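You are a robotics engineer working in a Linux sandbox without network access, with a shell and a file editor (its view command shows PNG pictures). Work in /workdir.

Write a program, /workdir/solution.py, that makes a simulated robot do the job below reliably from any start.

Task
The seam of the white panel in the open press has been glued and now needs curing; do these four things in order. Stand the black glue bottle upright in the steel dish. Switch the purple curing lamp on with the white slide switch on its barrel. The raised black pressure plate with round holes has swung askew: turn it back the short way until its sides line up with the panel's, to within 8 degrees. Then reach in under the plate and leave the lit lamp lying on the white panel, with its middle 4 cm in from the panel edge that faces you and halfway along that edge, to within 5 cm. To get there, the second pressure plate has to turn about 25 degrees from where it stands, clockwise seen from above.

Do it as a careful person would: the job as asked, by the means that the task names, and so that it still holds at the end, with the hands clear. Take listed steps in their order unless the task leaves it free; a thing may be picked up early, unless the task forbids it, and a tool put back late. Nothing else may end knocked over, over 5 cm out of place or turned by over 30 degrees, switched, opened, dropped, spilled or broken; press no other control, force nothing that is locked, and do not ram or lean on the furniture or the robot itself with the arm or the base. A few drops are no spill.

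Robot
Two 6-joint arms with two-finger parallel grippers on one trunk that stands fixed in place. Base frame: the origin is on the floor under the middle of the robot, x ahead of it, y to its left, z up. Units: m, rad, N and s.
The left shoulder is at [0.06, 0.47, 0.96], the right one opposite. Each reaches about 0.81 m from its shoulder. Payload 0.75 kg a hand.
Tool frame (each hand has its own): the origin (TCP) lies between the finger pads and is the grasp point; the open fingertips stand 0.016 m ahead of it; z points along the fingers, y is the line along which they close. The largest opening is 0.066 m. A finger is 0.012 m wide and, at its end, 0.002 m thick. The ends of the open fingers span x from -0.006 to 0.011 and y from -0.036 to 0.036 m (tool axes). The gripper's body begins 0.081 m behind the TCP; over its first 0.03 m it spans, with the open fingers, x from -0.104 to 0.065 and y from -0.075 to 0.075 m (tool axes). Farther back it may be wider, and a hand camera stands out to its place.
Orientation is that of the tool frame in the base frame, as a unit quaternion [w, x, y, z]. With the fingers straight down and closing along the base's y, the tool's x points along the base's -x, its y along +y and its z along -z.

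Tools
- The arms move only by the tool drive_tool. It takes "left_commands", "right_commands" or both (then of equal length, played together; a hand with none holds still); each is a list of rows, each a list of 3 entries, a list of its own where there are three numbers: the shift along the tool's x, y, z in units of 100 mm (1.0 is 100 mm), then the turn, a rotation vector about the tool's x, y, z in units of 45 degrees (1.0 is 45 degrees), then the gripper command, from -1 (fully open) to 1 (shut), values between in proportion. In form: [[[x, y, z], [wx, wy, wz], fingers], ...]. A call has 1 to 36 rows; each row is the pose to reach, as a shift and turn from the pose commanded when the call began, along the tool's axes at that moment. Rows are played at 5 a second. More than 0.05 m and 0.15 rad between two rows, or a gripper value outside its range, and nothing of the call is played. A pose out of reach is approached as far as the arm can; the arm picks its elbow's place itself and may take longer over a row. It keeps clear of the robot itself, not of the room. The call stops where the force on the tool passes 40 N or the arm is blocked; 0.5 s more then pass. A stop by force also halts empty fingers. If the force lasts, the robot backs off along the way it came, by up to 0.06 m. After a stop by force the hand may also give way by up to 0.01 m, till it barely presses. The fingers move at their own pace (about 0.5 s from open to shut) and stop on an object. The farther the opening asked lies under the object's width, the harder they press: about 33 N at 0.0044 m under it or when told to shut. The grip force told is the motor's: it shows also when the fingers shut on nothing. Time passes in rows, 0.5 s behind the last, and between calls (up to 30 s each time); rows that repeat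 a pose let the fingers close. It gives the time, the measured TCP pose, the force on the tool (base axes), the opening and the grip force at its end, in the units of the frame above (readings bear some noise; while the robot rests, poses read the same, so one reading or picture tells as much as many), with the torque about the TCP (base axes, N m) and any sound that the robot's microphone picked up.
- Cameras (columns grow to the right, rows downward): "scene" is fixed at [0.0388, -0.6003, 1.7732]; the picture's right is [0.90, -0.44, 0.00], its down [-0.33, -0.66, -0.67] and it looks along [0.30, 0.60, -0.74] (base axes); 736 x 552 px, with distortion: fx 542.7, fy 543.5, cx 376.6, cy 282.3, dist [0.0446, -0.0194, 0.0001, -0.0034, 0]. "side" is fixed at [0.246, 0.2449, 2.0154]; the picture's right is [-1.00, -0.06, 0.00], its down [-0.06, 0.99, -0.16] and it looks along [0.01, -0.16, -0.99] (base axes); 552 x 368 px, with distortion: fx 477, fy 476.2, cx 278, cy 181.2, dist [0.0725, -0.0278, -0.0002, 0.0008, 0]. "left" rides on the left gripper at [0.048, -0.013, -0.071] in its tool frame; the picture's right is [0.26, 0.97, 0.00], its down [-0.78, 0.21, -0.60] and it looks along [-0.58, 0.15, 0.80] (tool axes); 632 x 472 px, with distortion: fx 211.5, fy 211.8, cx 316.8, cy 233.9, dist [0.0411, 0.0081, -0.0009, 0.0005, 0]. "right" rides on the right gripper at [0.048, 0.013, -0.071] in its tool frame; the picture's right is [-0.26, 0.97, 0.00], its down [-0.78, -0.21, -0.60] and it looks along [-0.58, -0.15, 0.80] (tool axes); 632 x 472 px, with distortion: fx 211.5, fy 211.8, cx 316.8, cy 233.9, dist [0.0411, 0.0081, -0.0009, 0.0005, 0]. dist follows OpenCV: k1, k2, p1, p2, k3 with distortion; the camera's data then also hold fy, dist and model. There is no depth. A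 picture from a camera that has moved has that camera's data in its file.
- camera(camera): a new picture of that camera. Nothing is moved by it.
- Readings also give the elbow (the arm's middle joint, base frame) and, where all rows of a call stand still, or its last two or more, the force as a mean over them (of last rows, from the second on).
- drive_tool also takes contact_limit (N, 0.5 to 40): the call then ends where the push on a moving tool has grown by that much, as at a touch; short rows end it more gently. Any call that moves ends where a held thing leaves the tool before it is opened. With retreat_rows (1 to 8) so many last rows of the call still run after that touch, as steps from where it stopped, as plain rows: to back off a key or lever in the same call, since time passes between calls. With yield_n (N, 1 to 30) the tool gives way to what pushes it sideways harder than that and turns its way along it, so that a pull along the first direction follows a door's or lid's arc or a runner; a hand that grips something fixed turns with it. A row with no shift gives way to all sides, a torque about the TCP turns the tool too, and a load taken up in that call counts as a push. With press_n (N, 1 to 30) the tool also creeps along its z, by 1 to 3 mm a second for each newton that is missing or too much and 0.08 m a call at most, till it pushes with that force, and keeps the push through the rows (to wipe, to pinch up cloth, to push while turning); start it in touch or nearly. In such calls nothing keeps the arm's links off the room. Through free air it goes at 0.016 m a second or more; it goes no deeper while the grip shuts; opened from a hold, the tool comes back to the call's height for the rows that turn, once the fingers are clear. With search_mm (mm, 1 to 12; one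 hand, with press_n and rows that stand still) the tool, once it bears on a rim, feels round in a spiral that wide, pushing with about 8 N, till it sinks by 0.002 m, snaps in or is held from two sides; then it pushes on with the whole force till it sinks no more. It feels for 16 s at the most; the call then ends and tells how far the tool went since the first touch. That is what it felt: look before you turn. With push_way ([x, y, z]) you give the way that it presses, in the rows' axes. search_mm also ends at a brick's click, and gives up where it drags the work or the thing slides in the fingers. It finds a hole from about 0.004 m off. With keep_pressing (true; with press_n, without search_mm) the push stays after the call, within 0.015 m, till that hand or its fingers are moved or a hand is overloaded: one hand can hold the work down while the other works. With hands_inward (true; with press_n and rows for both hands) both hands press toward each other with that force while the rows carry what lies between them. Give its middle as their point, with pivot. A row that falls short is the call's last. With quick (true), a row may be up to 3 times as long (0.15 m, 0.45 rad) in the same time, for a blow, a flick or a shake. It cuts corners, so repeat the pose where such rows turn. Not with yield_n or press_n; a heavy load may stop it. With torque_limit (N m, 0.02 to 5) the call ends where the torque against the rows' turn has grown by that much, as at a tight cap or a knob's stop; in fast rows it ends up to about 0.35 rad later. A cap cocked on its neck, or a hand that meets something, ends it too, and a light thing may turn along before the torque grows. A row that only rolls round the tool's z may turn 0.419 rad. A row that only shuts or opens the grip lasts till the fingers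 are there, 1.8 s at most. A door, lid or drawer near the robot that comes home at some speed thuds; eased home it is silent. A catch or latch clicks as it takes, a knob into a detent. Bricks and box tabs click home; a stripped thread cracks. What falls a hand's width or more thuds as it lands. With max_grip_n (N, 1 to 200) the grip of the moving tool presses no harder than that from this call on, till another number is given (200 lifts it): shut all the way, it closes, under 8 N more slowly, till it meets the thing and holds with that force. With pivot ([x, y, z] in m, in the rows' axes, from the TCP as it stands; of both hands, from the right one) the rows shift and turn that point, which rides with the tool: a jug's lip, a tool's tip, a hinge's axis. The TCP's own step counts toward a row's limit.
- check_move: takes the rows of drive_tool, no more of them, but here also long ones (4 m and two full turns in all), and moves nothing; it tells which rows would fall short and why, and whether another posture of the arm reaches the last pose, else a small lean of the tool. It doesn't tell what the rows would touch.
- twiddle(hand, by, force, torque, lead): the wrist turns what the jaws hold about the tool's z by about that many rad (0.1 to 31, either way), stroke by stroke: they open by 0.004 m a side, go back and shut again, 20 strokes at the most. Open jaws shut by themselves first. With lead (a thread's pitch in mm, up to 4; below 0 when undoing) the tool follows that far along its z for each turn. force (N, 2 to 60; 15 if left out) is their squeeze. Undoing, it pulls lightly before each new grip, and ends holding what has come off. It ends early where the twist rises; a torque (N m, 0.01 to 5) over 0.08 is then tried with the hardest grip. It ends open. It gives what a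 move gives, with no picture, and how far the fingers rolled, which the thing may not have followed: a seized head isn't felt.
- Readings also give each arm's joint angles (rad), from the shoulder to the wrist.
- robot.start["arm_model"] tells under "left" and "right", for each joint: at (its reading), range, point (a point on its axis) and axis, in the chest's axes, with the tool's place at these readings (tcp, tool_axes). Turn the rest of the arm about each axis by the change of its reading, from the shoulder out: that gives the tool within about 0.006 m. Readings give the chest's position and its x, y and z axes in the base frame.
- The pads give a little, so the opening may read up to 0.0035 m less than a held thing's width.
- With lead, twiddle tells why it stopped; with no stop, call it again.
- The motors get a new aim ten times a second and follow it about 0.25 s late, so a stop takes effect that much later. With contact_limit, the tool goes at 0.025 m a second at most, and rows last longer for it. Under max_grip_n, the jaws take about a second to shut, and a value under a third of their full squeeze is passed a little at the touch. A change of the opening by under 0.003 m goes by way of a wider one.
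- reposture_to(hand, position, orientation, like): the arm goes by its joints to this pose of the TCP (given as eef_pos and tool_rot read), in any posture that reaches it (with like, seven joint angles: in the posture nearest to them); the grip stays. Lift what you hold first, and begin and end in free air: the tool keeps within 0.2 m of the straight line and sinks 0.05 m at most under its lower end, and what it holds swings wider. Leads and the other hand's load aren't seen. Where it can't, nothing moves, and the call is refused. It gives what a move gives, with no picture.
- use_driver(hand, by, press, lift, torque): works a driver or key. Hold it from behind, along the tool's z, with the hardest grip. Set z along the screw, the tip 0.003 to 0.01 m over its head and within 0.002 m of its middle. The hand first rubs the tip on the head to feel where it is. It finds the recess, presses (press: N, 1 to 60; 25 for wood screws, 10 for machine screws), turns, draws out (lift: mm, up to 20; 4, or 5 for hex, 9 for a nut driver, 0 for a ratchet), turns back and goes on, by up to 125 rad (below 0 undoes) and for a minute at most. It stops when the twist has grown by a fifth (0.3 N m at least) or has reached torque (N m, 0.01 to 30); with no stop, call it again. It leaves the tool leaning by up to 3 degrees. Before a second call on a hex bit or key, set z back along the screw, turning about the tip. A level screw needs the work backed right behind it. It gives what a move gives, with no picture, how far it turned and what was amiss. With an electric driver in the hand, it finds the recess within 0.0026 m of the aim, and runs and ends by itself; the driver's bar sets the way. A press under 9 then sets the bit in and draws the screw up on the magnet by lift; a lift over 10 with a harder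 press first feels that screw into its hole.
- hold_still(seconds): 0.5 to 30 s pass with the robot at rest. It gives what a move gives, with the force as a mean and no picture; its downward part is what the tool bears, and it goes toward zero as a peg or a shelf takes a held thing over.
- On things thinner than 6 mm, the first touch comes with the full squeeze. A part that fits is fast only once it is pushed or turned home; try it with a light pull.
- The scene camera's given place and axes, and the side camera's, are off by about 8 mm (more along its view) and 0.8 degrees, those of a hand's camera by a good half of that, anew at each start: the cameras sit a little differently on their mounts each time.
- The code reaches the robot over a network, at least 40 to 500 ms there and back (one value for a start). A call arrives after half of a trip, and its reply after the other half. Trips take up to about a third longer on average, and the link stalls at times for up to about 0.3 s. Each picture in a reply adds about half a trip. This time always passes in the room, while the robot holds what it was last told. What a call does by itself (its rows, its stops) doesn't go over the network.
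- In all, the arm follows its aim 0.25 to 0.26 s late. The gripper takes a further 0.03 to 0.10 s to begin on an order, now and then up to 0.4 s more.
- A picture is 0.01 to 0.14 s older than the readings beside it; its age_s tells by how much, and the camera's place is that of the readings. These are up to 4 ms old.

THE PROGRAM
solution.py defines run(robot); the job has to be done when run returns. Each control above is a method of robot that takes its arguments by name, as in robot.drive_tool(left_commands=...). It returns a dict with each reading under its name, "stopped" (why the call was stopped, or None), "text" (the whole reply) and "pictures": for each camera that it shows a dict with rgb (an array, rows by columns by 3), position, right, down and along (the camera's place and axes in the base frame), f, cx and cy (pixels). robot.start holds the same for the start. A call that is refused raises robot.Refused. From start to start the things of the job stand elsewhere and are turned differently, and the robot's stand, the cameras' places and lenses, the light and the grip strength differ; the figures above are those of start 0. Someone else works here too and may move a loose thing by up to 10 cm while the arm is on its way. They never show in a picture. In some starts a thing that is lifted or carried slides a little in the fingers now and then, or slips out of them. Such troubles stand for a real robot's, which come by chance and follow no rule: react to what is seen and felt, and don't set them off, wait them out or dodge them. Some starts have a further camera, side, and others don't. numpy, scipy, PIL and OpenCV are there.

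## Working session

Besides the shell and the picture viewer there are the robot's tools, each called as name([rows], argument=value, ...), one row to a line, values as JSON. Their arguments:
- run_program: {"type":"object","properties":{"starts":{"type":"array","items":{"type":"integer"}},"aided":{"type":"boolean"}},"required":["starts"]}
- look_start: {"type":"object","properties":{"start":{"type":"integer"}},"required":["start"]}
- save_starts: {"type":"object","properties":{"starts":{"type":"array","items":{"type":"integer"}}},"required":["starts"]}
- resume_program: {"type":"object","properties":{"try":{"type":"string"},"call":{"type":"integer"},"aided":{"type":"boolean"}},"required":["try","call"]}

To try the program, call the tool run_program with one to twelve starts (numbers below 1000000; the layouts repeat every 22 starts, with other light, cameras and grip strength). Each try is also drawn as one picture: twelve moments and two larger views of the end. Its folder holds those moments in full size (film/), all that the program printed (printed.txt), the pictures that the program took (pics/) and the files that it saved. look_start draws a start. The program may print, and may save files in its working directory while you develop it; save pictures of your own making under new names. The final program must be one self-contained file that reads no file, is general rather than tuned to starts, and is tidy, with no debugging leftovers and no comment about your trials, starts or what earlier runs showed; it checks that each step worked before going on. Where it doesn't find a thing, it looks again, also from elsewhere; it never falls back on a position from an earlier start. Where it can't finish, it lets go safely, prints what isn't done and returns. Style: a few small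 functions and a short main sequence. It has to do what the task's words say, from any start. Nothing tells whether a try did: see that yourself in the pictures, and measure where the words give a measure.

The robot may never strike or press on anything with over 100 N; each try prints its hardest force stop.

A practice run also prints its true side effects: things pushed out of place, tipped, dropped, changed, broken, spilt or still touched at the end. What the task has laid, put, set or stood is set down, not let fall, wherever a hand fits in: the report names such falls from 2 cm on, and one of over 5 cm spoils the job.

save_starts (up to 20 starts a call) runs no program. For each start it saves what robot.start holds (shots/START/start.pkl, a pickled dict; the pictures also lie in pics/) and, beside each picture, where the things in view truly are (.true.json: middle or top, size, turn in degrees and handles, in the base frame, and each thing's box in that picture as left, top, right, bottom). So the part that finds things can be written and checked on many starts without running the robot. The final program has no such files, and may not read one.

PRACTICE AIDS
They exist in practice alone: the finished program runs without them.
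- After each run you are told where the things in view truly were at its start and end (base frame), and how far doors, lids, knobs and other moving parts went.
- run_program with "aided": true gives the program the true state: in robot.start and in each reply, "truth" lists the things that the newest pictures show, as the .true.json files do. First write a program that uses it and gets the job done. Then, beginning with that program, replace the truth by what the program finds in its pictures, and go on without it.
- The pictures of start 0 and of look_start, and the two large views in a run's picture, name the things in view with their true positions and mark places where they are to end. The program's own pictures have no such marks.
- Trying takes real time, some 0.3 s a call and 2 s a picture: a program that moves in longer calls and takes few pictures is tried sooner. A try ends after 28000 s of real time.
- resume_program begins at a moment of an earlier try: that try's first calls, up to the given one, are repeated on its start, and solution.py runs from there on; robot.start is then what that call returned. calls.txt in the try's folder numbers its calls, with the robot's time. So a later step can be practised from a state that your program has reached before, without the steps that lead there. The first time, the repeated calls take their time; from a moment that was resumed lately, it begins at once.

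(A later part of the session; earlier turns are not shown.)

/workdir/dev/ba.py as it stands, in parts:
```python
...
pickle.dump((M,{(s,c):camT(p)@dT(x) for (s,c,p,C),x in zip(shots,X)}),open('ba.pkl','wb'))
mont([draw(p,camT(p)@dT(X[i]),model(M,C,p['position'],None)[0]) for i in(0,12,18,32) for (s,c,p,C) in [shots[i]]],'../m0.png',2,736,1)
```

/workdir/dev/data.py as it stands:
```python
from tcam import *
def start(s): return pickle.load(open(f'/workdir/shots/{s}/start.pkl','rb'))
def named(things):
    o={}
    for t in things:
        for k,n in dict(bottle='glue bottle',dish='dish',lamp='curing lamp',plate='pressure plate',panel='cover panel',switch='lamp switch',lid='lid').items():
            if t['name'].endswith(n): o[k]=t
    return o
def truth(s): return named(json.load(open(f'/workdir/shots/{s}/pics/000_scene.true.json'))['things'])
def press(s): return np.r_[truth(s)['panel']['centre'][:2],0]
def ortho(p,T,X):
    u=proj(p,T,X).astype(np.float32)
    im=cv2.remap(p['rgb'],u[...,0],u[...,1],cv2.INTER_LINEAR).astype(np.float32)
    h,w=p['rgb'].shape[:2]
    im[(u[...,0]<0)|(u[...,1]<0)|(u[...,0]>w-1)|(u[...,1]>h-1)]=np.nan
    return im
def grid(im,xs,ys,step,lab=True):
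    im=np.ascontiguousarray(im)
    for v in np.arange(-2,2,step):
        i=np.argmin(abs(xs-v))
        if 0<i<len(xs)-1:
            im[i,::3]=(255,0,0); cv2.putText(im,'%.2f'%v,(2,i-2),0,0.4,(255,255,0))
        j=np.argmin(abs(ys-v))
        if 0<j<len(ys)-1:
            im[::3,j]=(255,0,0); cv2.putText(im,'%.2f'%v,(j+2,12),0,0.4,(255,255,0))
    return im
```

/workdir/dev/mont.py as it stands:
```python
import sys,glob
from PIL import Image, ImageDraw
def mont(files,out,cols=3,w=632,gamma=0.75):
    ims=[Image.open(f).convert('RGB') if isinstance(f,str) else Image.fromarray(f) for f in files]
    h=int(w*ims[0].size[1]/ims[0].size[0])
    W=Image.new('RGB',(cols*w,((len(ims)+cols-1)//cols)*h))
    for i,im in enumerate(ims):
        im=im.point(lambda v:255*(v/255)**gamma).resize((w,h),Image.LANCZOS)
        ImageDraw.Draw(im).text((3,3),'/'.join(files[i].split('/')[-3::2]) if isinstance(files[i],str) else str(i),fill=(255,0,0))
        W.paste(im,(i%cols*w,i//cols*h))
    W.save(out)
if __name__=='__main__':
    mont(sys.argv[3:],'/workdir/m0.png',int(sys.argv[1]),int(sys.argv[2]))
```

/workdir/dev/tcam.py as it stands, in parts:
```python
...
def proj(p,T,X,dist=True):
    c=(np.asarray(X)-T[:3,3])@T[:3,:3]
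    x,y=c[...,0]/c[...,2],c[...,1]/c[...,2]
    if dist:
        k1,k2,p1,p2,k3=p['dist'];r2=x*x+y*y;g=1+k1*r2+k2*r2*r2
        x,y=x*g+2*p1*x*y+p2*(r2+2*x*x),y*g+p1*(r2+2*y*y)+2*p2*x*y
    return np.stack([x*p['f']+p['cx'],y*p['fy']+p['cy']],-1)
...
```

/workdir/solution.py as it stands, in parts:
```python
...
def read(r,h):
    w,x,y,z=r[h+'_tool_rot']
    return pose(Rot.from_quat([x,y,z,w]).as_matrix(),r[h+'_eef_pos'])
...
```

View /workdir/m0.png

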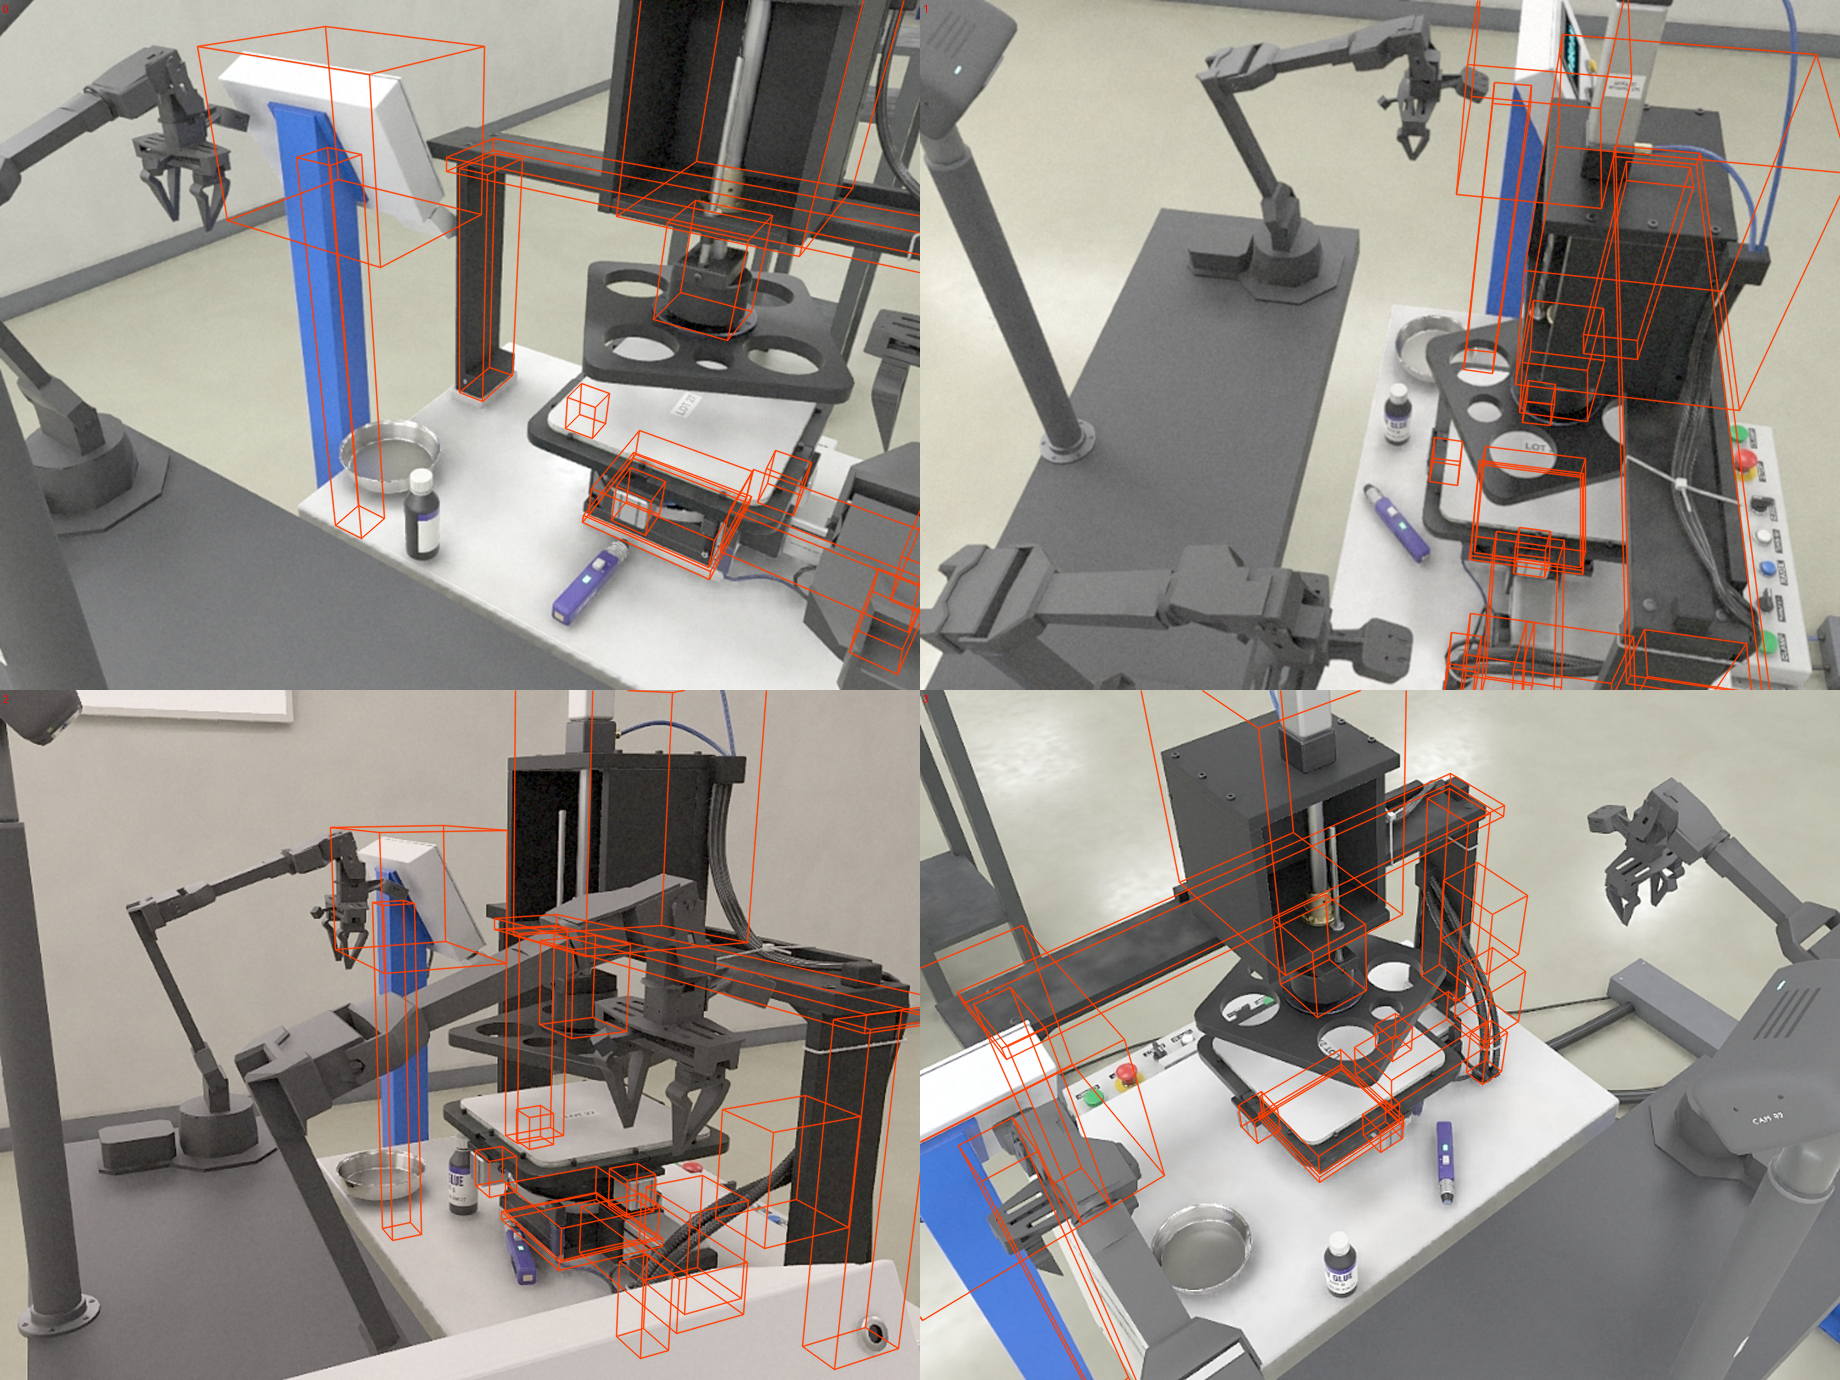

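```bash
cd /workdir
cd dev; cat > p1_geom.py <<'E'
"""Put the glue bottle in the dish, light the lamp, square the plate, lay the lamp on the panel.

The workplace is modelled as convex bodies. Their outlines are fitted to the camera pictures to
find the things and the true pose of each hand, and the same bodies keep the moves clear.
"""
import itertools

import cv2
import numpy as np
from scipy.spatial import ConvexHull
from scipy.spatial.transform import Rotation

# ---------------------------------------------------------------- geometry

inv = np.linalg.inv
UP = np.array([0.0, 0.0, 1.0])
BLACK, GREY, WHITE, SHINY, UNKNOWN = 0.0, 0.55, 1.0, -1.0, np.nan


def pose(shift=(0, 0, 0), turn=(0, 0, 0)):
    """A 4x4 pose from a shift and a rotation vector."""
    result = np.eye(4)
    result[:3, :3] = cv2.Rodrigues(np.array(turn, float))[0]
    result[:3, 3] = shift
    return result


def small_pose(six):
    return pose(six[:3], six[3:6])


def pose_vector(frame):
    return np.r_[frame[:3, 3], Rotation.from_matrix(frame[:3, :3]).as_rotvec()]


def flat_pose(x, y, z=0.0, yaw=0.0):
    return pose((x, y, z), (0, 0, yaw))


def yaw_of(frame):
    return np.arctan2(frame[1, 0], frame[0, 0])


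def apply(frame, points):
    return points @ frame[:3, :3].T + frame[:3, 3]


def unit(vectors):
    return vectors / (np.linalg.norm(vectors, axis=-1, keepdims=True) + 1e-12)


def slopes(function, x):
    """The value of a vector function and its numerical Jacobian."""
    value = function(x)
    return value, np.stack([function(x + step) - value for step in 1e-5 * np.eye(len(x))], -1) / 1e-5


def box(xs, ys, zs, radius=0.0):
    """Corners of a box whose upright edges are rounded."""
    angles = np.radians(np.arange(0, 91, 22.5))
    return np.array([(xs[i] + (2 * i - 1) * radius * (np.cos(a) - 1), ys[j] + (2 * j - 1) * radius * (np.sin(a) - 1), z)
                     for i in (0, 1) for j in (0, 1) for a in angles for z in zs])


def square(half, zs, radius):
    return box((-half, half), (-half, half), zs, radius)


def turned(*rings, sides=20):
    """Corners of a body of revolution about z, from (radius, z) rings."""
    angles = np.arange(sides) * 2 * np.pi / sides
    return np.array([(r * np.cos(a), r * np.sin(a), z) for r, z in rings for a in angles])


class Body:
    """A rigid union of convex parts, each given as (corners, shade)."""

    def __init__(self, parts, spacing=0.004):
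        self.shades = np.array([shade for _, shade in parts])
        self.bounds = [(corners.min(0), corners.max(0)) for corners, _ in parts]
        self.planes, edges = [], []
        for index, (corners, _) in enumerate(parts):
            hull = ConvexHull(corners)
            self.planes.append(np.unique(hull.equations.round(5), axis=0))
            for face, side in np.argwhere(hull.neighbors > np.arange(hull.nsimplex)[:, None]):
                normals = hull.equations[[face, hull.neighbors[face, side]], :3]
                a, b = corners[np.delete(hull.simplices[face], side)]
                count = int(np.ceil(np.linalg.norm(b - a) / spacing))
                if normals[0] @ normals[1] < 0.9999:
                    edges += [np.r_[a + (b - a) * (k + 0.5) / count, unit(b - a), normals.ravel(), index]
                              for k in range(count)]
        self.points, self.tangents, self.normals_a, self.normals_b, part = np.split(np.array(edges), [3, 6, 9, 12], 1)
        self.part = part[:, 0].astype(int)

    def cast(self, eye, rays):
        """Depth along each ray to the first part hit, and that part's index."""
        depths = []
        for planes in self.planes:
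            facing = planes[:, :3] @ rays.T
            reach = -(planes @ np.r_[eye, 1])[:, None] / (facing + 1e-12)
            enter, leave = np.where(facing < 0, reach, 0).max(0), np.where(facing < 0, np.inf, reach).min(0)
            depths.append(np.where(enter < leave, enter, np.inf))
        return np.min(depths, 0), np.argmin(depths, 0)

    def distance(self, points, enough):
        """Distance of each point from the body (a lower bound, capped at `enough`)."""
        result = np.full(len(points), enough)
        x, y, z = points.T.copy()
        for planes, (low, high) in zip(self.planes, self.bounds):
            low, high = low - enough, high + enough
            near = np.flatnonzero((x > low[0]) & (x < high[0]) & (y > low[1]) & (y < high[1]) & (z > low[2]) & (z < high[2]))
            if len(near):
                result[near] = np.minimum(result[near], (planes[:, :3] @ points[near].T + planes[:, 3:]).max(0))
        return result

E
cat > p3_vision.py <<'E'

# ---------------------------------------------------------------- vision


class View:
    """An undistorted picture with its camera's pose in the base frame."""

    def __init__(self, picture):
        lens = np.array([[picture["f"], 0, picture["cx"]], [0, picture.get("fy", picture["f"]), picture["cy"]], [0, 0, 1]])
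        distortion = np.array(picture.get("dist", np.zeros(5)), float)
        self.size = picture["rgb"].shape[1::-1]
        self.lens = cv2.getOptimalNewCameraMatrix(lens, distortion, self.size, 0)[0]
        rgb = cv2.undistort(np.ascontiguousarray(picture["rgb"]), lens, distortion, None, self.lens).astype(np.float32)
        self.rgb = rgb / np.percentile(rgb.reshape(-1, 3), 96, axis=0).astype(np.float32)
        self.grey = cv2.GaussianBlur(np.sqrt(self.rgb.mean(2)), (0, 0), 0.7)
        self.pose = np.eye(4)
        self.pose[:3] = np.c_[picture["right"], picture["down"], picture["along"], picture["position"]]
        self.gradients = {}

    def pixels(self, points):
        """Pixels of points given in the camera's frame."""
        return (points @ self.lens[:2].T) / np.maximum(points[..., 2:], 1e-3)

    def rays(self, pixels):
        return np.c_[pixels, np.ones(len(pixels))] @ inv(self.lens).T

    def shows(self, pixels, border=3):
        return ((pixels > border) & (pixels < np.subtract(self.size, border + 1))).all(-1)

    def gradient(self, blur):
        """Brightness gradient at a scale, its length saturating at 1."""
        if blur not in self.gradients:
            smooth = cv2.GaussianBlur(self.grey, (0, 0), blur)
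            raw = np.dstack([cv2.Sobel(smooth, -1, 1, 0), cv2.Sobel(smooth, -1, 0, 1)]) * blur * 0.3
            self.gradients[blur] = raw / np.sqrt((raw ** 2).sum(2, keepdims=True) + 0.01)
        return self.gradients[blur]


def sample(image, pixels):
    """Image values at a two-dimensional array of pixels."""
    return cv2.remap(image, pixels.astype(np.float32), None, cv2.INTER_LINEAR)


def first_hits(scene, rays):
    """Depth, shade and identity of what camera rays meet in a list of (body, pose in the camera's frame)."""
    depth, shade, label = np.full(len(rays), np.inf), np.full(len(rays), GREY), np.full(len(rays), -1)
    for index, (body, frame) in enumerate(scene):
        reach, part = body.cast(inv(frame)[:3, 3], rays @ frame[:3, :3])
        nearer = reach < depth
        depth[nearer], shade[nearer], label[nearer] = reach[nearer], body.shades[part[nearer]], 100 * index + part[nearer]
    return depth, shade, label


def outline(view, scene, used):
    """Visible silhouette points of the first `used` bodies: body index, point, picture normal, expected contrast."""
    found = []
    for index, (body, frame) in enumerate(scene[:used]):
        to_eye = inv(frame)[:3, 3] - body.points
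        rim = (body.normals_a * to_eye).sum(1) * (body.normals_b * to_eye).sum(1) < 0
        points = apply(frame, body.points)
        pixels = view.pixels(points)
        keep = np.flatnonzero(rim & view.shows(pixels) & (points[:, 2] > 0.01) & ~np.isnan(body.shades[body.part]))
        keep = keep[np.unique(np.c_[pixels[keep] // 4, body.part[keep]], axis=0, return_index=True)[1]]
        along, out = (view.pixels(points[keep] + 1e-4 * way[keep] @ frame[:3, :3].T) - pixels[keep]
                      for way in (body.tangents, body.normals_a + body.normals_b))
        normals = unit(along[:, ::-1] * [1, -1])
        normals *= np.sign((normals * out).sum(1))[:, None]
        found.append((np.full(len(keep), index), body.points[keep], normals, pixels[keep], points[keep, 2], 100 * index + body.part[keep]))
    owner, points, normals, pixels, depth, label = map(np.concatenate, zip(*found))
    _, inner, seen = first_hits(scene, view.rays(pixels - 0.3 * normals))
    behind, outer, _ = first_hits(scene, view.rays(pixels + 2 * normals))
    shiny = (inner == SHINY) | (outer == SHINY)
    keep = (seen == label) & (behind > depth - 0.02) & ~np.isnan(outer) & (shiny | (abs(outer - inner) > 0.3))
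    return owner[keep], points[keep], normals[keep], np.where(shiny, 0, np.sign(outer - inner))[keep]


class Match:
    """The outline that a parametrised scene shows in one view; `layout(x)` lists (body, pose in the camera's frame)."""

    def __init__(self, view, layout, used, x):
        self.view = view
        owner, points, self.normals, self.contrast = outline(view, layout(x), used)

        def pixels(values):
            frames = np.array([frame for _, frame in layout(values)[:used]])[owner]
            return view.pixels(np.einsum("nij,nj->ni", frames[:, :3, :3], points) + frames[:, :3, 3])

        self.pixels, self.motion = slopes(pixels, x)
        self.across = np.einsum("ni,nij->nj", self.normals, self.motion)

    def scores(self, steps, blur):
        """How well the outline lies on the picture's edges after each of many parameter steps."""
        some = slice(None, None, 1 + len(self.pixels) // 200)
        moved = self.pixels[some] + (steps @ self.motion[some].reshape(-1, steps.shape[1]).T).reshape(len(steps), -1, 2)
        rise = np.einsum("kni,ni->kn", sample(self.view.gradient(blur), moved), self.normals[some].astype(np.float32))
        return (np.where(self.contrast[some] == 0, rise, np.maximum(rise * self.contrast[some], 0)) ** 2).sum(1)

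    def edges(self, step, reach):
        """Offset of the best edge along each normal within `reach` pixels, and its strength from 0 to 1."""
        offsets = np.arange(-reach - 1, reach + 1.1, 0.5)
        line = (self.pixels + self.motion @ step)[:, None] + offsets[:, None] * self.normals[:, None]
        sideways = self.normals[:, None, ::-1] * [1.5, -1.5]
        profile = sum(sample(self.view.grey, line + k * sideways) for k in (-1, 0, 1)) / 3
        rise, offsets = profile[:, 4:] - profile[:, :-4], offsets[2:-2]
        rise = np.where(self.contrast[:, None] == 0, abs(rise), rise * self.contrast[:, None])
        best = np.argmax(rise * np.exp(-0.5 * (offsets / reach) ** 2), 1).clip(1, len(offsets) - 2)
        before, peak, after = (rise[np.arange(len(best)), best + k] for k in (-1, 0, 1))
        between = np.clip(0.5 * (before - after) / np.minimum(before - 2 * peak + after, -1e-6), -1, 1)
        strength = np.clip((peak - 0.015) / 0.04, 0, 1) * (peak >= np.maximum(before, after))
        return offsets[best] + 0.5 * between, strength


def rough_fit(match, spread):
    """Random search for the parameter step that lays the outline on the picture; gives step and score."""
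    if len(match.pixels) < 8:
        return np.zeros(len(spread)), 0.0
    random, root = np.random.default_rng(0), np.linalg.cholesky(spread)
    tries = random.normal(size=(6000, len(spread))) * 1.2
    for blur, scatter in ((4, 0.3), (2.5, 0.15), (1.5, 0.07), (1.5, 0)):
        scores = match.scores(tries @ root.T, blur) - 0.5 * (tries ** 2).sum(1)
        best = tries[np.argsort(-scores)[:60]]
        tries = np.vstack([best, np.repeat(best, 30, 0) + random.normal(size=(1800, len(spread))) * scatter])
    return root @ best[0], scores.max()


def fine_fit(sights, x, prior, spread, reaches=(6, 4, 3)):
    """Robust least-squares fit of parameters to the edges in several (view, layout, used) sights.

    Gives the parameters, their covariance, and the number and share of outline points found on an edge.
    """
    for reach in reaches:
        matches = [match for match in (Match(*sight, x) for sight in sights) if len(match.pixels)]
        if not matches:
            return x, spread, 0, 0.0
        step, across = np.zeros(len(x)), np.vstack([match.across for match in matches])
        for _ in range(3):
            offsets, strength = map(np.concatenate, zip(*(match.edges(step, reach) for match in matches)))
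            weights = strength / (1 + (3 * offsets / reach) ** 2) ** 2 / (0.6 * reach) ** 2
            information = across.T @ (weights[:, None] * across) + inv(spread)
            step += np.linalg.solve(information, across.T @ (weights * offsets) + inv(spread) @ (prior - x - step))
        x = x + step
    found = strength * (abs(offsets) < 1.5)
    return x, inv(information), found.sum(), found.mean()

E
cat > tri.py <<'E'
from data import *
M,CT=pickle.load(open('ba.pkl','rb'))
def tri(obs):
    def f(X): return np.concatenate([proj(start(s)['pictures']['scene'],CT[s,'scene'],X+press(s))*1.25-u for s,u in obs])
    o=least_squares(f,[0,0.3,1.1]);return o.x.round(3),abs(o.fun).max().round(1)
for n,o in dict(tbl=[(9,(219,78)),(38,(360,163))],tfl=[(9,(242,53)),(38,(388,151))],tfr=[(9,(401,76)),(38,(440,156))],tbr=[(9,(379,106)),(38,(412,168))],bbr=[(9,(417,224)),(38,(455,268))],
  head_top_fr=[(38,(573,69)),(15,(1386-920,747-690))],head_top_fr2=[(38,(573,69)),(14,(1545-920,247))],head_bot_fl=[(9,(599,211)),(15,(1285-920,967-690))],head_bot_fr=[(9,(753,246)),(15,(1388-920,922-690))],
  pole=[(14,(1066-920,440)),(38,(52,1320-690))],cab1=[(38,(785,1165-690)),(15,(1432-920,885-690))],cab2=[(38,(700,1230-690)),(15,(1484-920,985-690))],post=[(9,(321,112)),(14,(1527-920,100))]).items(): print(n,*tri(o))
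E
python3 tri.py
cat > mfit.py <<'E'
exec(open('p1_geom.py').read());exec(open('p3_vision.py').read())
import pickle
from data import start,press,truth
M,CT=pickle.load(open('ba.pkl','rb'))
from scipy.optimize import minimize
# blue post by colour
V=[]
for (s,c),T in CT.items():
    v=View(start(s)['pictures'][c]);r=v.rgb
    V.append((v,inv(T)@pose(press(s)),((r[...,2]>1.8*r[...,0])&(r[...,2]>.25)).astype(np.float32)))
xs,ys=np.arange(-.2,.05,.01),np.arange(.42,.66,.01)
for z in(.9,1.1):
    X=np.stack(np.broadcast_arrays(xs[:,None],ys[None],z),-1);A=0;N=0
    for v,T,m in V:
        u=v.pixels(apply(T,X));A=A+sample(m,u);N=N+v.shows(u)
    F=A/N;k=F>F.max()*.85;print(z,F.max().round(2),X[k].min(0).round(3),X[k].max(0).round(3))
E
python3 mfit.py
```

```text
tbl [-0.095  0.701  1.324] 1.6
tfl [-0.026  0.726  1.346] 1.3
tfr [-0.04   0.42   1.351] 0.5
tbr [-0.099  0.408  1.329] 3.1
bbr [-0.017  0.418  1.15 ] 2.9
head_top_fr [-0.06  -0.071  1.488] 9.6
head_top_fr2 [-0.065 -0.1    1.469] 13.7
head_bot_fl [-0.074  0.109  1.255] 8.7
head_bot_fr [-0.077 -0.059  1.25 ] 4.1
pole [-0.723 -0.025  0.864] 11.6
cab1 [ 0.101 -0.325  1.03 ] 28.5
cab2 [-0.03  -0.319  0.953] 1.5
post [-0.084  0.505  1.281] 24.0
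0.9 0.94 [-0.1   0.51  0.9 ] [-0.02  0.6   0.9 ]
1.1 0.81 [-0.1  0.5  1.1] [-0.02  0.63  1.1 ]
```

```bash
cd /workdir/dev; cat > p2_model.py <<'E'

# ---------------------------------------------------------------- shapes of the workplace and the robot

TABLE_Z, PANEL_Z, PANEL_HALF, PLATE_HALF, PLATE_Z = 0.8, 0.986, 0.138, 0.1414, 1.108
SWITCH_OFF, SWITCH_TRAVEL, SWITCH_TOP = 0.008, 0.008, 0.033


def around(corners):
    """A part and its copies a quarter turn apart."""
    return [apply(flat_pose(0, 0, 0, k * np.pi / 2), corners) for k in range(4)]


def lengthwise(corners, height):
    """A part made about z, laid along x at a height."""
    return apply(pose((0, 0, height), (0, np.pi / 2, 0)), corners)


STAND = Body([(box((-0.237, 0.179), (-0.6, 0.6), (0.8, 0.838)), BLACK),
              (box((-0.22, -0.16), (-0.04, 0.04), (0.838, 1.9)), UNKNOWN)], 0.01)

PRESS = Body(
    [(box((-0.283, 0.292), (-0.422, 0.444), (0.797, TABLE_Z)), WHITE),
     (box((-0.28, 0.29), (-0.42, 0.44), (0.0, 0.797)), GREY),
     (square(PANEL_HALF, (0.977, PANEL_Z), 0.025), WHITE),
     (square(0.159, (0.9615, 0.977), 0.033), BLACK),
     (box((-0.083, 0.09), (-0.09, 0.09), (TABLE_Z, 0.812)), WHITE),
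     (box((-0.08, 0.085), (-0.082, 0.087), (0.812, 0.85)), BLACK),
     (square(0.1, (0.86, 0.9615), 0.1), UNKNOWN),
     (box((-0.1, -0.06), (-0.1, -0.06), (0.81, 0.9)), UNKNOWN),
     (box((-0.045, 0.06), (-0.33, -0.085), (0.81, 0.895)), UNKNOWN),
     (np.r_[box((-0.105, -0.06), (-0.315, -0.255), (0.8, 0.9)), box((-0.06, -0.02), (-0.345, -0.29), (0.94, 0.98))], UNKNOWN),
     (np.r_[box((-0.06, -0.02), (-0.345, -0.29), (0.94, 0.98)), box((0.08, 0.12), (-0.4, -0.32), (1.0, 1.12))], UNKNOWN),
     (box((0.08, 0.2), (0.365, 0.43), (0.8, 1.2)), UNKNOWN),
     (box((0.08, 0.2), (-0.42, -0.35), (0.8, 1.2)), UNKNOWN),
     (box((0.065, 0.22), (-0.43, 0.48), (1.19, 1.24)), UNKNOWN),
     (square(0.05, (1.118, 1.245), 0.05), UNKNOWN),
     (box((-0.085, 0.2), (-0.09, 0.115), (1.24, 1.8)), UNKNOWN),
     (box((-0.1, -0.015), (0.505, 0.605), (0.0, 1.3)), UNKNOWN),
     (np.array([(x, y, z) for x, z in ((-0.1, 1.325), (-0.035, 1.36), (0.1, 1.11), (0.0, 1.11)) for y in (0.405, 0.73)]), UNKNOWN)]
    + [(corners, UNKNOWN) for corners in around(box((-0.158, -0.112), (-0.023, 0.023), (0.895, 0.95)))]
    + [(corners, UNKNOWN) for corners in around(box((-0.161, -0.11), (-0.036, 0.036), (0.946, 0.9615)))], 0.006)

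PLATE = Body([(square(PLATE_HALF, (PLATE_Z - 0.01, PLATE_Z + 0.01), 0.024), BLACK)], 0.006)

BOTTLE = Body([(turned((0.021, 0), (0.023, 0.003), (0.023, 0.011)), BLACK),
               (turned((0.023, 0.011), (0.023, 0.066)), SHINY),
               (turned((0.023, 0.066), (0.023, 0.085), (0.012, 0.103)), BLACK),
               (turned((0.0115, 0.103), (0.0115, 0.11)), UNKNOWN),
               (turned((0.014, 0.11), (0.014, 0.126)), WHITE)])

DISH = Body([(turned((0.074, 0.041), (0.074, 0.042), sides=40), SHINY),
             (turned((0.06, 0), (0.072, 0.04), sides=40), UNKNOWN)])

LAMP = Body([(box((-0.079, 0.041), (-0.013, 0.013), (0, 0.026)), BLACK),
             (lengthwise(turned((0.011, 0.041), (0.011, 0.067)), 0.013), 0.8),
             (lengthwise(turned((0.009, 0.067), (0.006, 0.079)), 0.013), BLACK),
             (box((-0.022, -0.014), (-0.003, 0.003), (0.026, 0.0265)), WHITE)], 0.002)
SWITCH = Body([(box((-0.006, 0.006), (-0.0045, 0.0045), (0.026, SWITCH_TOP)), WHITE)], 0.002)

FINGER = Body([(np.array([(x, y, 0.016) for x in (-0.0017, 0.0079) for y in (0, 0.003)]
                         + [(0.014, 0.0159, -0.014), (0.014, 0.003, -0.014), (-0.0124, 0.003, -0.014), (-0.008, 0.012, -0.014)]), BLACK),
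               (np.r_[box((-0.0124, 0.014), (0.001, 0.016), (-0.015, -0.014)), box((-0.022, 0.026), (0.002, 0.036), (-0.05, -0.045)),
                      box((-0.025, 0.02), (0.002, 0.04), (-0.081, -0.08))], UNKNOWN)], 0.002)
OTHER_FINGER = Body([(corners * [1, -1, 1], shade) for corners, shade in FINGER.parts], 0.002)

PALM = Body([(box((-0.034, 0.034), (-0.075, 0.075), (-0.106, -0.081), 0.015), UNKNOWN),
             (box((-0.028, 0.028), (-0.03, 0.03), (-0.22, -0.106)), UNKNOWN),
             (box((-0.104, -0.028), (-0.023, 0.023), (-0.135, -0.088)), UNKNOWN)], 0.014)
LENS = Body([(box((0.03, 0.065), (-0.028, 0.028), (-0.095, -0.063)), UNKNOWN)], 0.014)
FOREARM = Body([(box((-0.04, 0.32), (-0.03, 0.03), (-0.03, 0.03)), UNKNOWN)], 0.02)
UPPER_ARM = Body([(np.r_[box((-0.03, 0.03), (-0.03, 0.03), (-0.12, -0.11)), box((-0.02, 0.09), (-0.045, 0.045), (0.28, 0.33))], UNKNOWN)], 0.03)

E
sed -i 's/        self.shades = np.array(\[shade for _, shade in parts\])/        self.parts, self.shades = parts, np.array([shade for _, shade in parts])/' p1_geom.py
cat > dv.py <<'E'
import pickle,sys,time
for f in ('p1_geom.py','p2_model.py','p3_vision.py'): exec(open('/workdir/dev/'+f).read())
from data import start,press,truth,named
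from mont import mont
import kin
def tposes(tr):
    P=flat_pose(*tr['panel']['centre'][:2]);o=dict(press=P,plate=P@flat_pose(0,0,0,np.radians(tr['plate']['now'])))
    for k in('bottle','dish','lamp'):
        if k in tr: o[k]=flat_pose(*tr[k]['centre'][:2],.8,np.radians(tr[k]['yaw']))
    return o
def tworld(tr):
    o=tposes(tr)
    return [(PRESS,o['press']),(PLATE,o['plate']),(STAND,np.eye(4)),(BOTTLE,o['bottle']),(DISH,o['dish']),(LAMP,o['lamp']),(SWITCH,o['lamp']@flat_pose(SWITCH_OFF,0))]
def fing(o): return [(FINGER,pose((0,o,0))),(OTHER_FINGER,pose((0,-o,0)))]
def show(view,scene,used,crop=None,sc=1,allpts=False):
    im=cv2.resize((255*np.clip(view.rgb/1.1,0,1)**.7).astype(np.uint8),None,fx=sc,fy=sc,interpolation=cv2.INTER_CUBIC)
    ow,P,n,c=outline(view,scene,used)
    if allpts:
        ow=np.concatenate([np.full(len(b.points),i) for i,(b,f) in enumerate(scene[:used])]);P=np.vstack([b.points for b,f in scene[:used]]);c=ow*0+1
    for o,p,k in zip(ow,P,c):
        u=(view.pixels(apply(scene[o][1],p))+.5)*sc-.5
        if abs(u).max()<9000: cv2.circle(im,(int(round(u[0])),int(round(u[1]))),1,{1:(255,0,0),-1:(0,200,0),0:(0,100,255)}[int(k)],-1)
    if crop is not None:
        u=(view.pixels(crop[0])*sc).astype(int);w=crop[1]
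        im=cv2.copyMakeBorder(im,w,w,w,w,cv2.BORDER_CONSTANT)[max(u[1],0):max(u[1],0)+2*w,max(u[0],0):max(u[0],0)+2*w]
    return im
E
cat > h4.py <<'E'
from dv import *
F,MT=pickle.load(open('fing.pkl','rb'))
S=np.diag([.01]*3+[.05]*3)**2
res=[]
for s in (0,2,9):
    st,L=pickle.load(open(f'../runs/004_start{s}/log.pkl','rb'))
    if s==0: L=L+pickle.load(open(f'../runs/003_start0/log.pkl','rb'))
    W=tworld(truth(s))
    for h,T,r,c in L:
        t0=time.time()
        v=View(c['pictures'][h]);Tt=kin.read(r,h);Mt=MT[s,h];fg=[(b,inv(Mt)@f) for b,f in fing(r[h+'_opening']/2)]
        def lay(x):
            c=inv(Tt@small_pose(x)@Mt);return [(b,c@f) for b,f in W]+fg
        x,sc=rough_fit(Match(v,lay,7,np.zeros(6)),S)
        x2,sc=rough_fit(Match(v,lay,7,x),S/9)
        x,C,n,fr=fine_fit([(v,lay,7)],x+x2,np.zeros(6),S,(6,4,3,3))
        res.append((s,h,Tt,x,C,n,fr,c['pictures'][h],lay(x)[-2:],r[h+'_opening']))
        res[-1]=res[-1][:8]+([f for b,f in lay(x)],)
        if s==0: print(len(res)-1,s,h,(x*([1000]*3+[57.3]*3)).round(1),round(n),round(fr,2),round(time.time()-t0,2))
pickle.dump(res,open('h4.pkl','wb'))
E
python3 h4.py
cat > h5.py <<'E'
from dv import *
res=pickle.load(open('h4.pkl','rb'))
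BB=[PRESS,PLATE,STAND,BOTTLE,DISH,LAMP,SWITCH,FINGER,OTHER_FINGER]
def sh(i,k=None,sc=1,w=300,z=.0):
    r=res[i];sn=list(zip(BB,r[8]))
    return show(View(r[7]),sn,9,None if k is None else (apply(sn[k][1],np.array([0,0,z])),w),sc)
if __name__=='__main__':
    mont([sh(int(i)) for i in sys.argv[1:]],'../m0.png',3,632,1)
E
python3 h5.py 1 9 15 22 23 31
```

```text
0 0 left [ 3.5  5.5  4.6 -0.2  2.6  0.4] 274 0.56 0.19
1 0 left [ 6.6  8.8  5.1 -0.3  2.6 -0.3] 269 0.55 0.16
2 0 left [ 4.6  9.4  5.6 -1.7  2.4 -0.2] 299 0.55 0.18
3 0 left [ 0.4  7.6  7.2 -2.8  2.  -0.1] 269 0.53 0.16
4 0 left [ 7.2  5.8  1.7  1.4  1.8 -0.5] 280 0.61 0.15
5 0 left [10.2  2.5  3.8  2.3  1.5 -0.1] 209 0.65 0.14
6 0 left [ 1.7 10.8  4.  -1.5  2.2 -0.5] 314 0.56 0.17
7 0 left [-12.7   0.3   8.3  -2.4  -2.7   0.5] 163 0.54 0.14
8 0 left [ -4.8 -14.8  10.    2.5  -1.9   0.5] 316 0.59 0.17
9 0 left [ -1.1 -17.    6.7   3.3  -0.8   0.2] 240 0.47 0.17
10 0 left [ -1.2 -18.5   7.6   2.9  -0.5   0.3] 217 0.46 0.15
11 0 left [ -3.8 -12.2   7.9   3.2  -1.8   0.3] 170 0.49 0.15
12 0 left [-13.2   0.1   8.2  -2.5  -2.5   0.2] 168 0.57 0.14
13 0 left [ 4.6  6.2  4.8 -0.1  2.7  0.4] 272 0.54 0.16
14 0 right [-11.6  -8.1   2.9   6.9  -3.2  -2.3] 254 0.62 0.15
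15 0 right [-9.5 -2.   3.1  4.7 -2.9 -5.1] 212 0.5 0.15
16 0 right [-10.5   3.2   0.4   3.6  -5.7  -4.3] 264 0.57 0.15
17 0 right [-6.4  9.2 -7.5  0.8 -7.2 -3.8] 216 0.48 0.16
18 0 right [-1.2 -0.1  6.1  3.2  1.  -7. ] 166 0.51 0.16
19 0 right [-3.7 -8.6  4.2  5.3  2.4 -4.6] 209 0.62 0.16
20 0 right [-6.6  2.6  1.7  2.6 -4.4 -6.1] 261 0.57 0.16
21 0 right [ 8.6 11.6 -1.9 -7.5 -2.  -4.1] 154 0.62 0.13
22 0 right [ 15.8 -15.2  -7.2   0.7   7.5  -3.6] 363 0.66 0.16
23 0 right [ 12.  -26.1  -4.9   3.8   5.5  -5.5] 335 0.64 0.16
24 0 right [ 13.8 -26.4  -4.1   4.7   5.2  -5.3] 336 0.6 0.17
25 0 right [ 13.5 -19.6  -4.5   1.1   5.5  -5.2] 253 0.61 0.15
26 0 right [ 8.2 12.2 -2.4 -7.5 -2.  -3.9] 148 0.6 0.13
27 0 right [-11.5  -8.7   3.    6.7  -3.3  -2.3] 246 0.61 0.15
28 0 left [1.5 2.2 3.1 1.4 2.2 0.9] 275 0.6 0.15
29 0 left [5.6 3.4 4.8 0.9 2.1 0. ] 296 0.58 0.16
30 0 left [ 6.3  9.3  5.3  0.   2.2 -0.6] 265 0.6 0.17
31 0 left [ 1.9  2.6  1.4  1.7  0.8 -0.9] 296 0.62 0.16
32 0 left [-3.   2.7  0.5  1.9 -1.  -1.1] 296 0.66 0.15
33 0 left [ 7.4 12.1  9.5 -1.   1.9 -0.3] 198 0.5 0.17
34 0 left [0.8 0.3 7.4 0.9 2.7 0.6] 189 0.71 0.15
35 0 right [ -6.9 -13.7   2.8   6.9   0.1  -1.3] 216 0.62 0.16
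36 0 right [ -6.9 -11.4   2.7   6.5  -0.3  -3.6] 238 0.61 0.17
37 0 right [-3.8  4.7  1.7  1.7  0.7 -7.8] 135 0.44 0.17
38 0 right [-9.5  9.3  1.   2.9 -4.3 -6.8] 193 0.49 0.17
39 0 right [-7.4  5.7 -8.7  1.5 -4.5 -5.1] 110 0.62 0.14
40 0 right [-10.6   7.9 -11.1   1.9   0.4  -5. ] 78 0.54 0.13
41 0 right [-17.9   4.5   0.4   4.4  -5.   -4.2] 210 0.57 0.17
```

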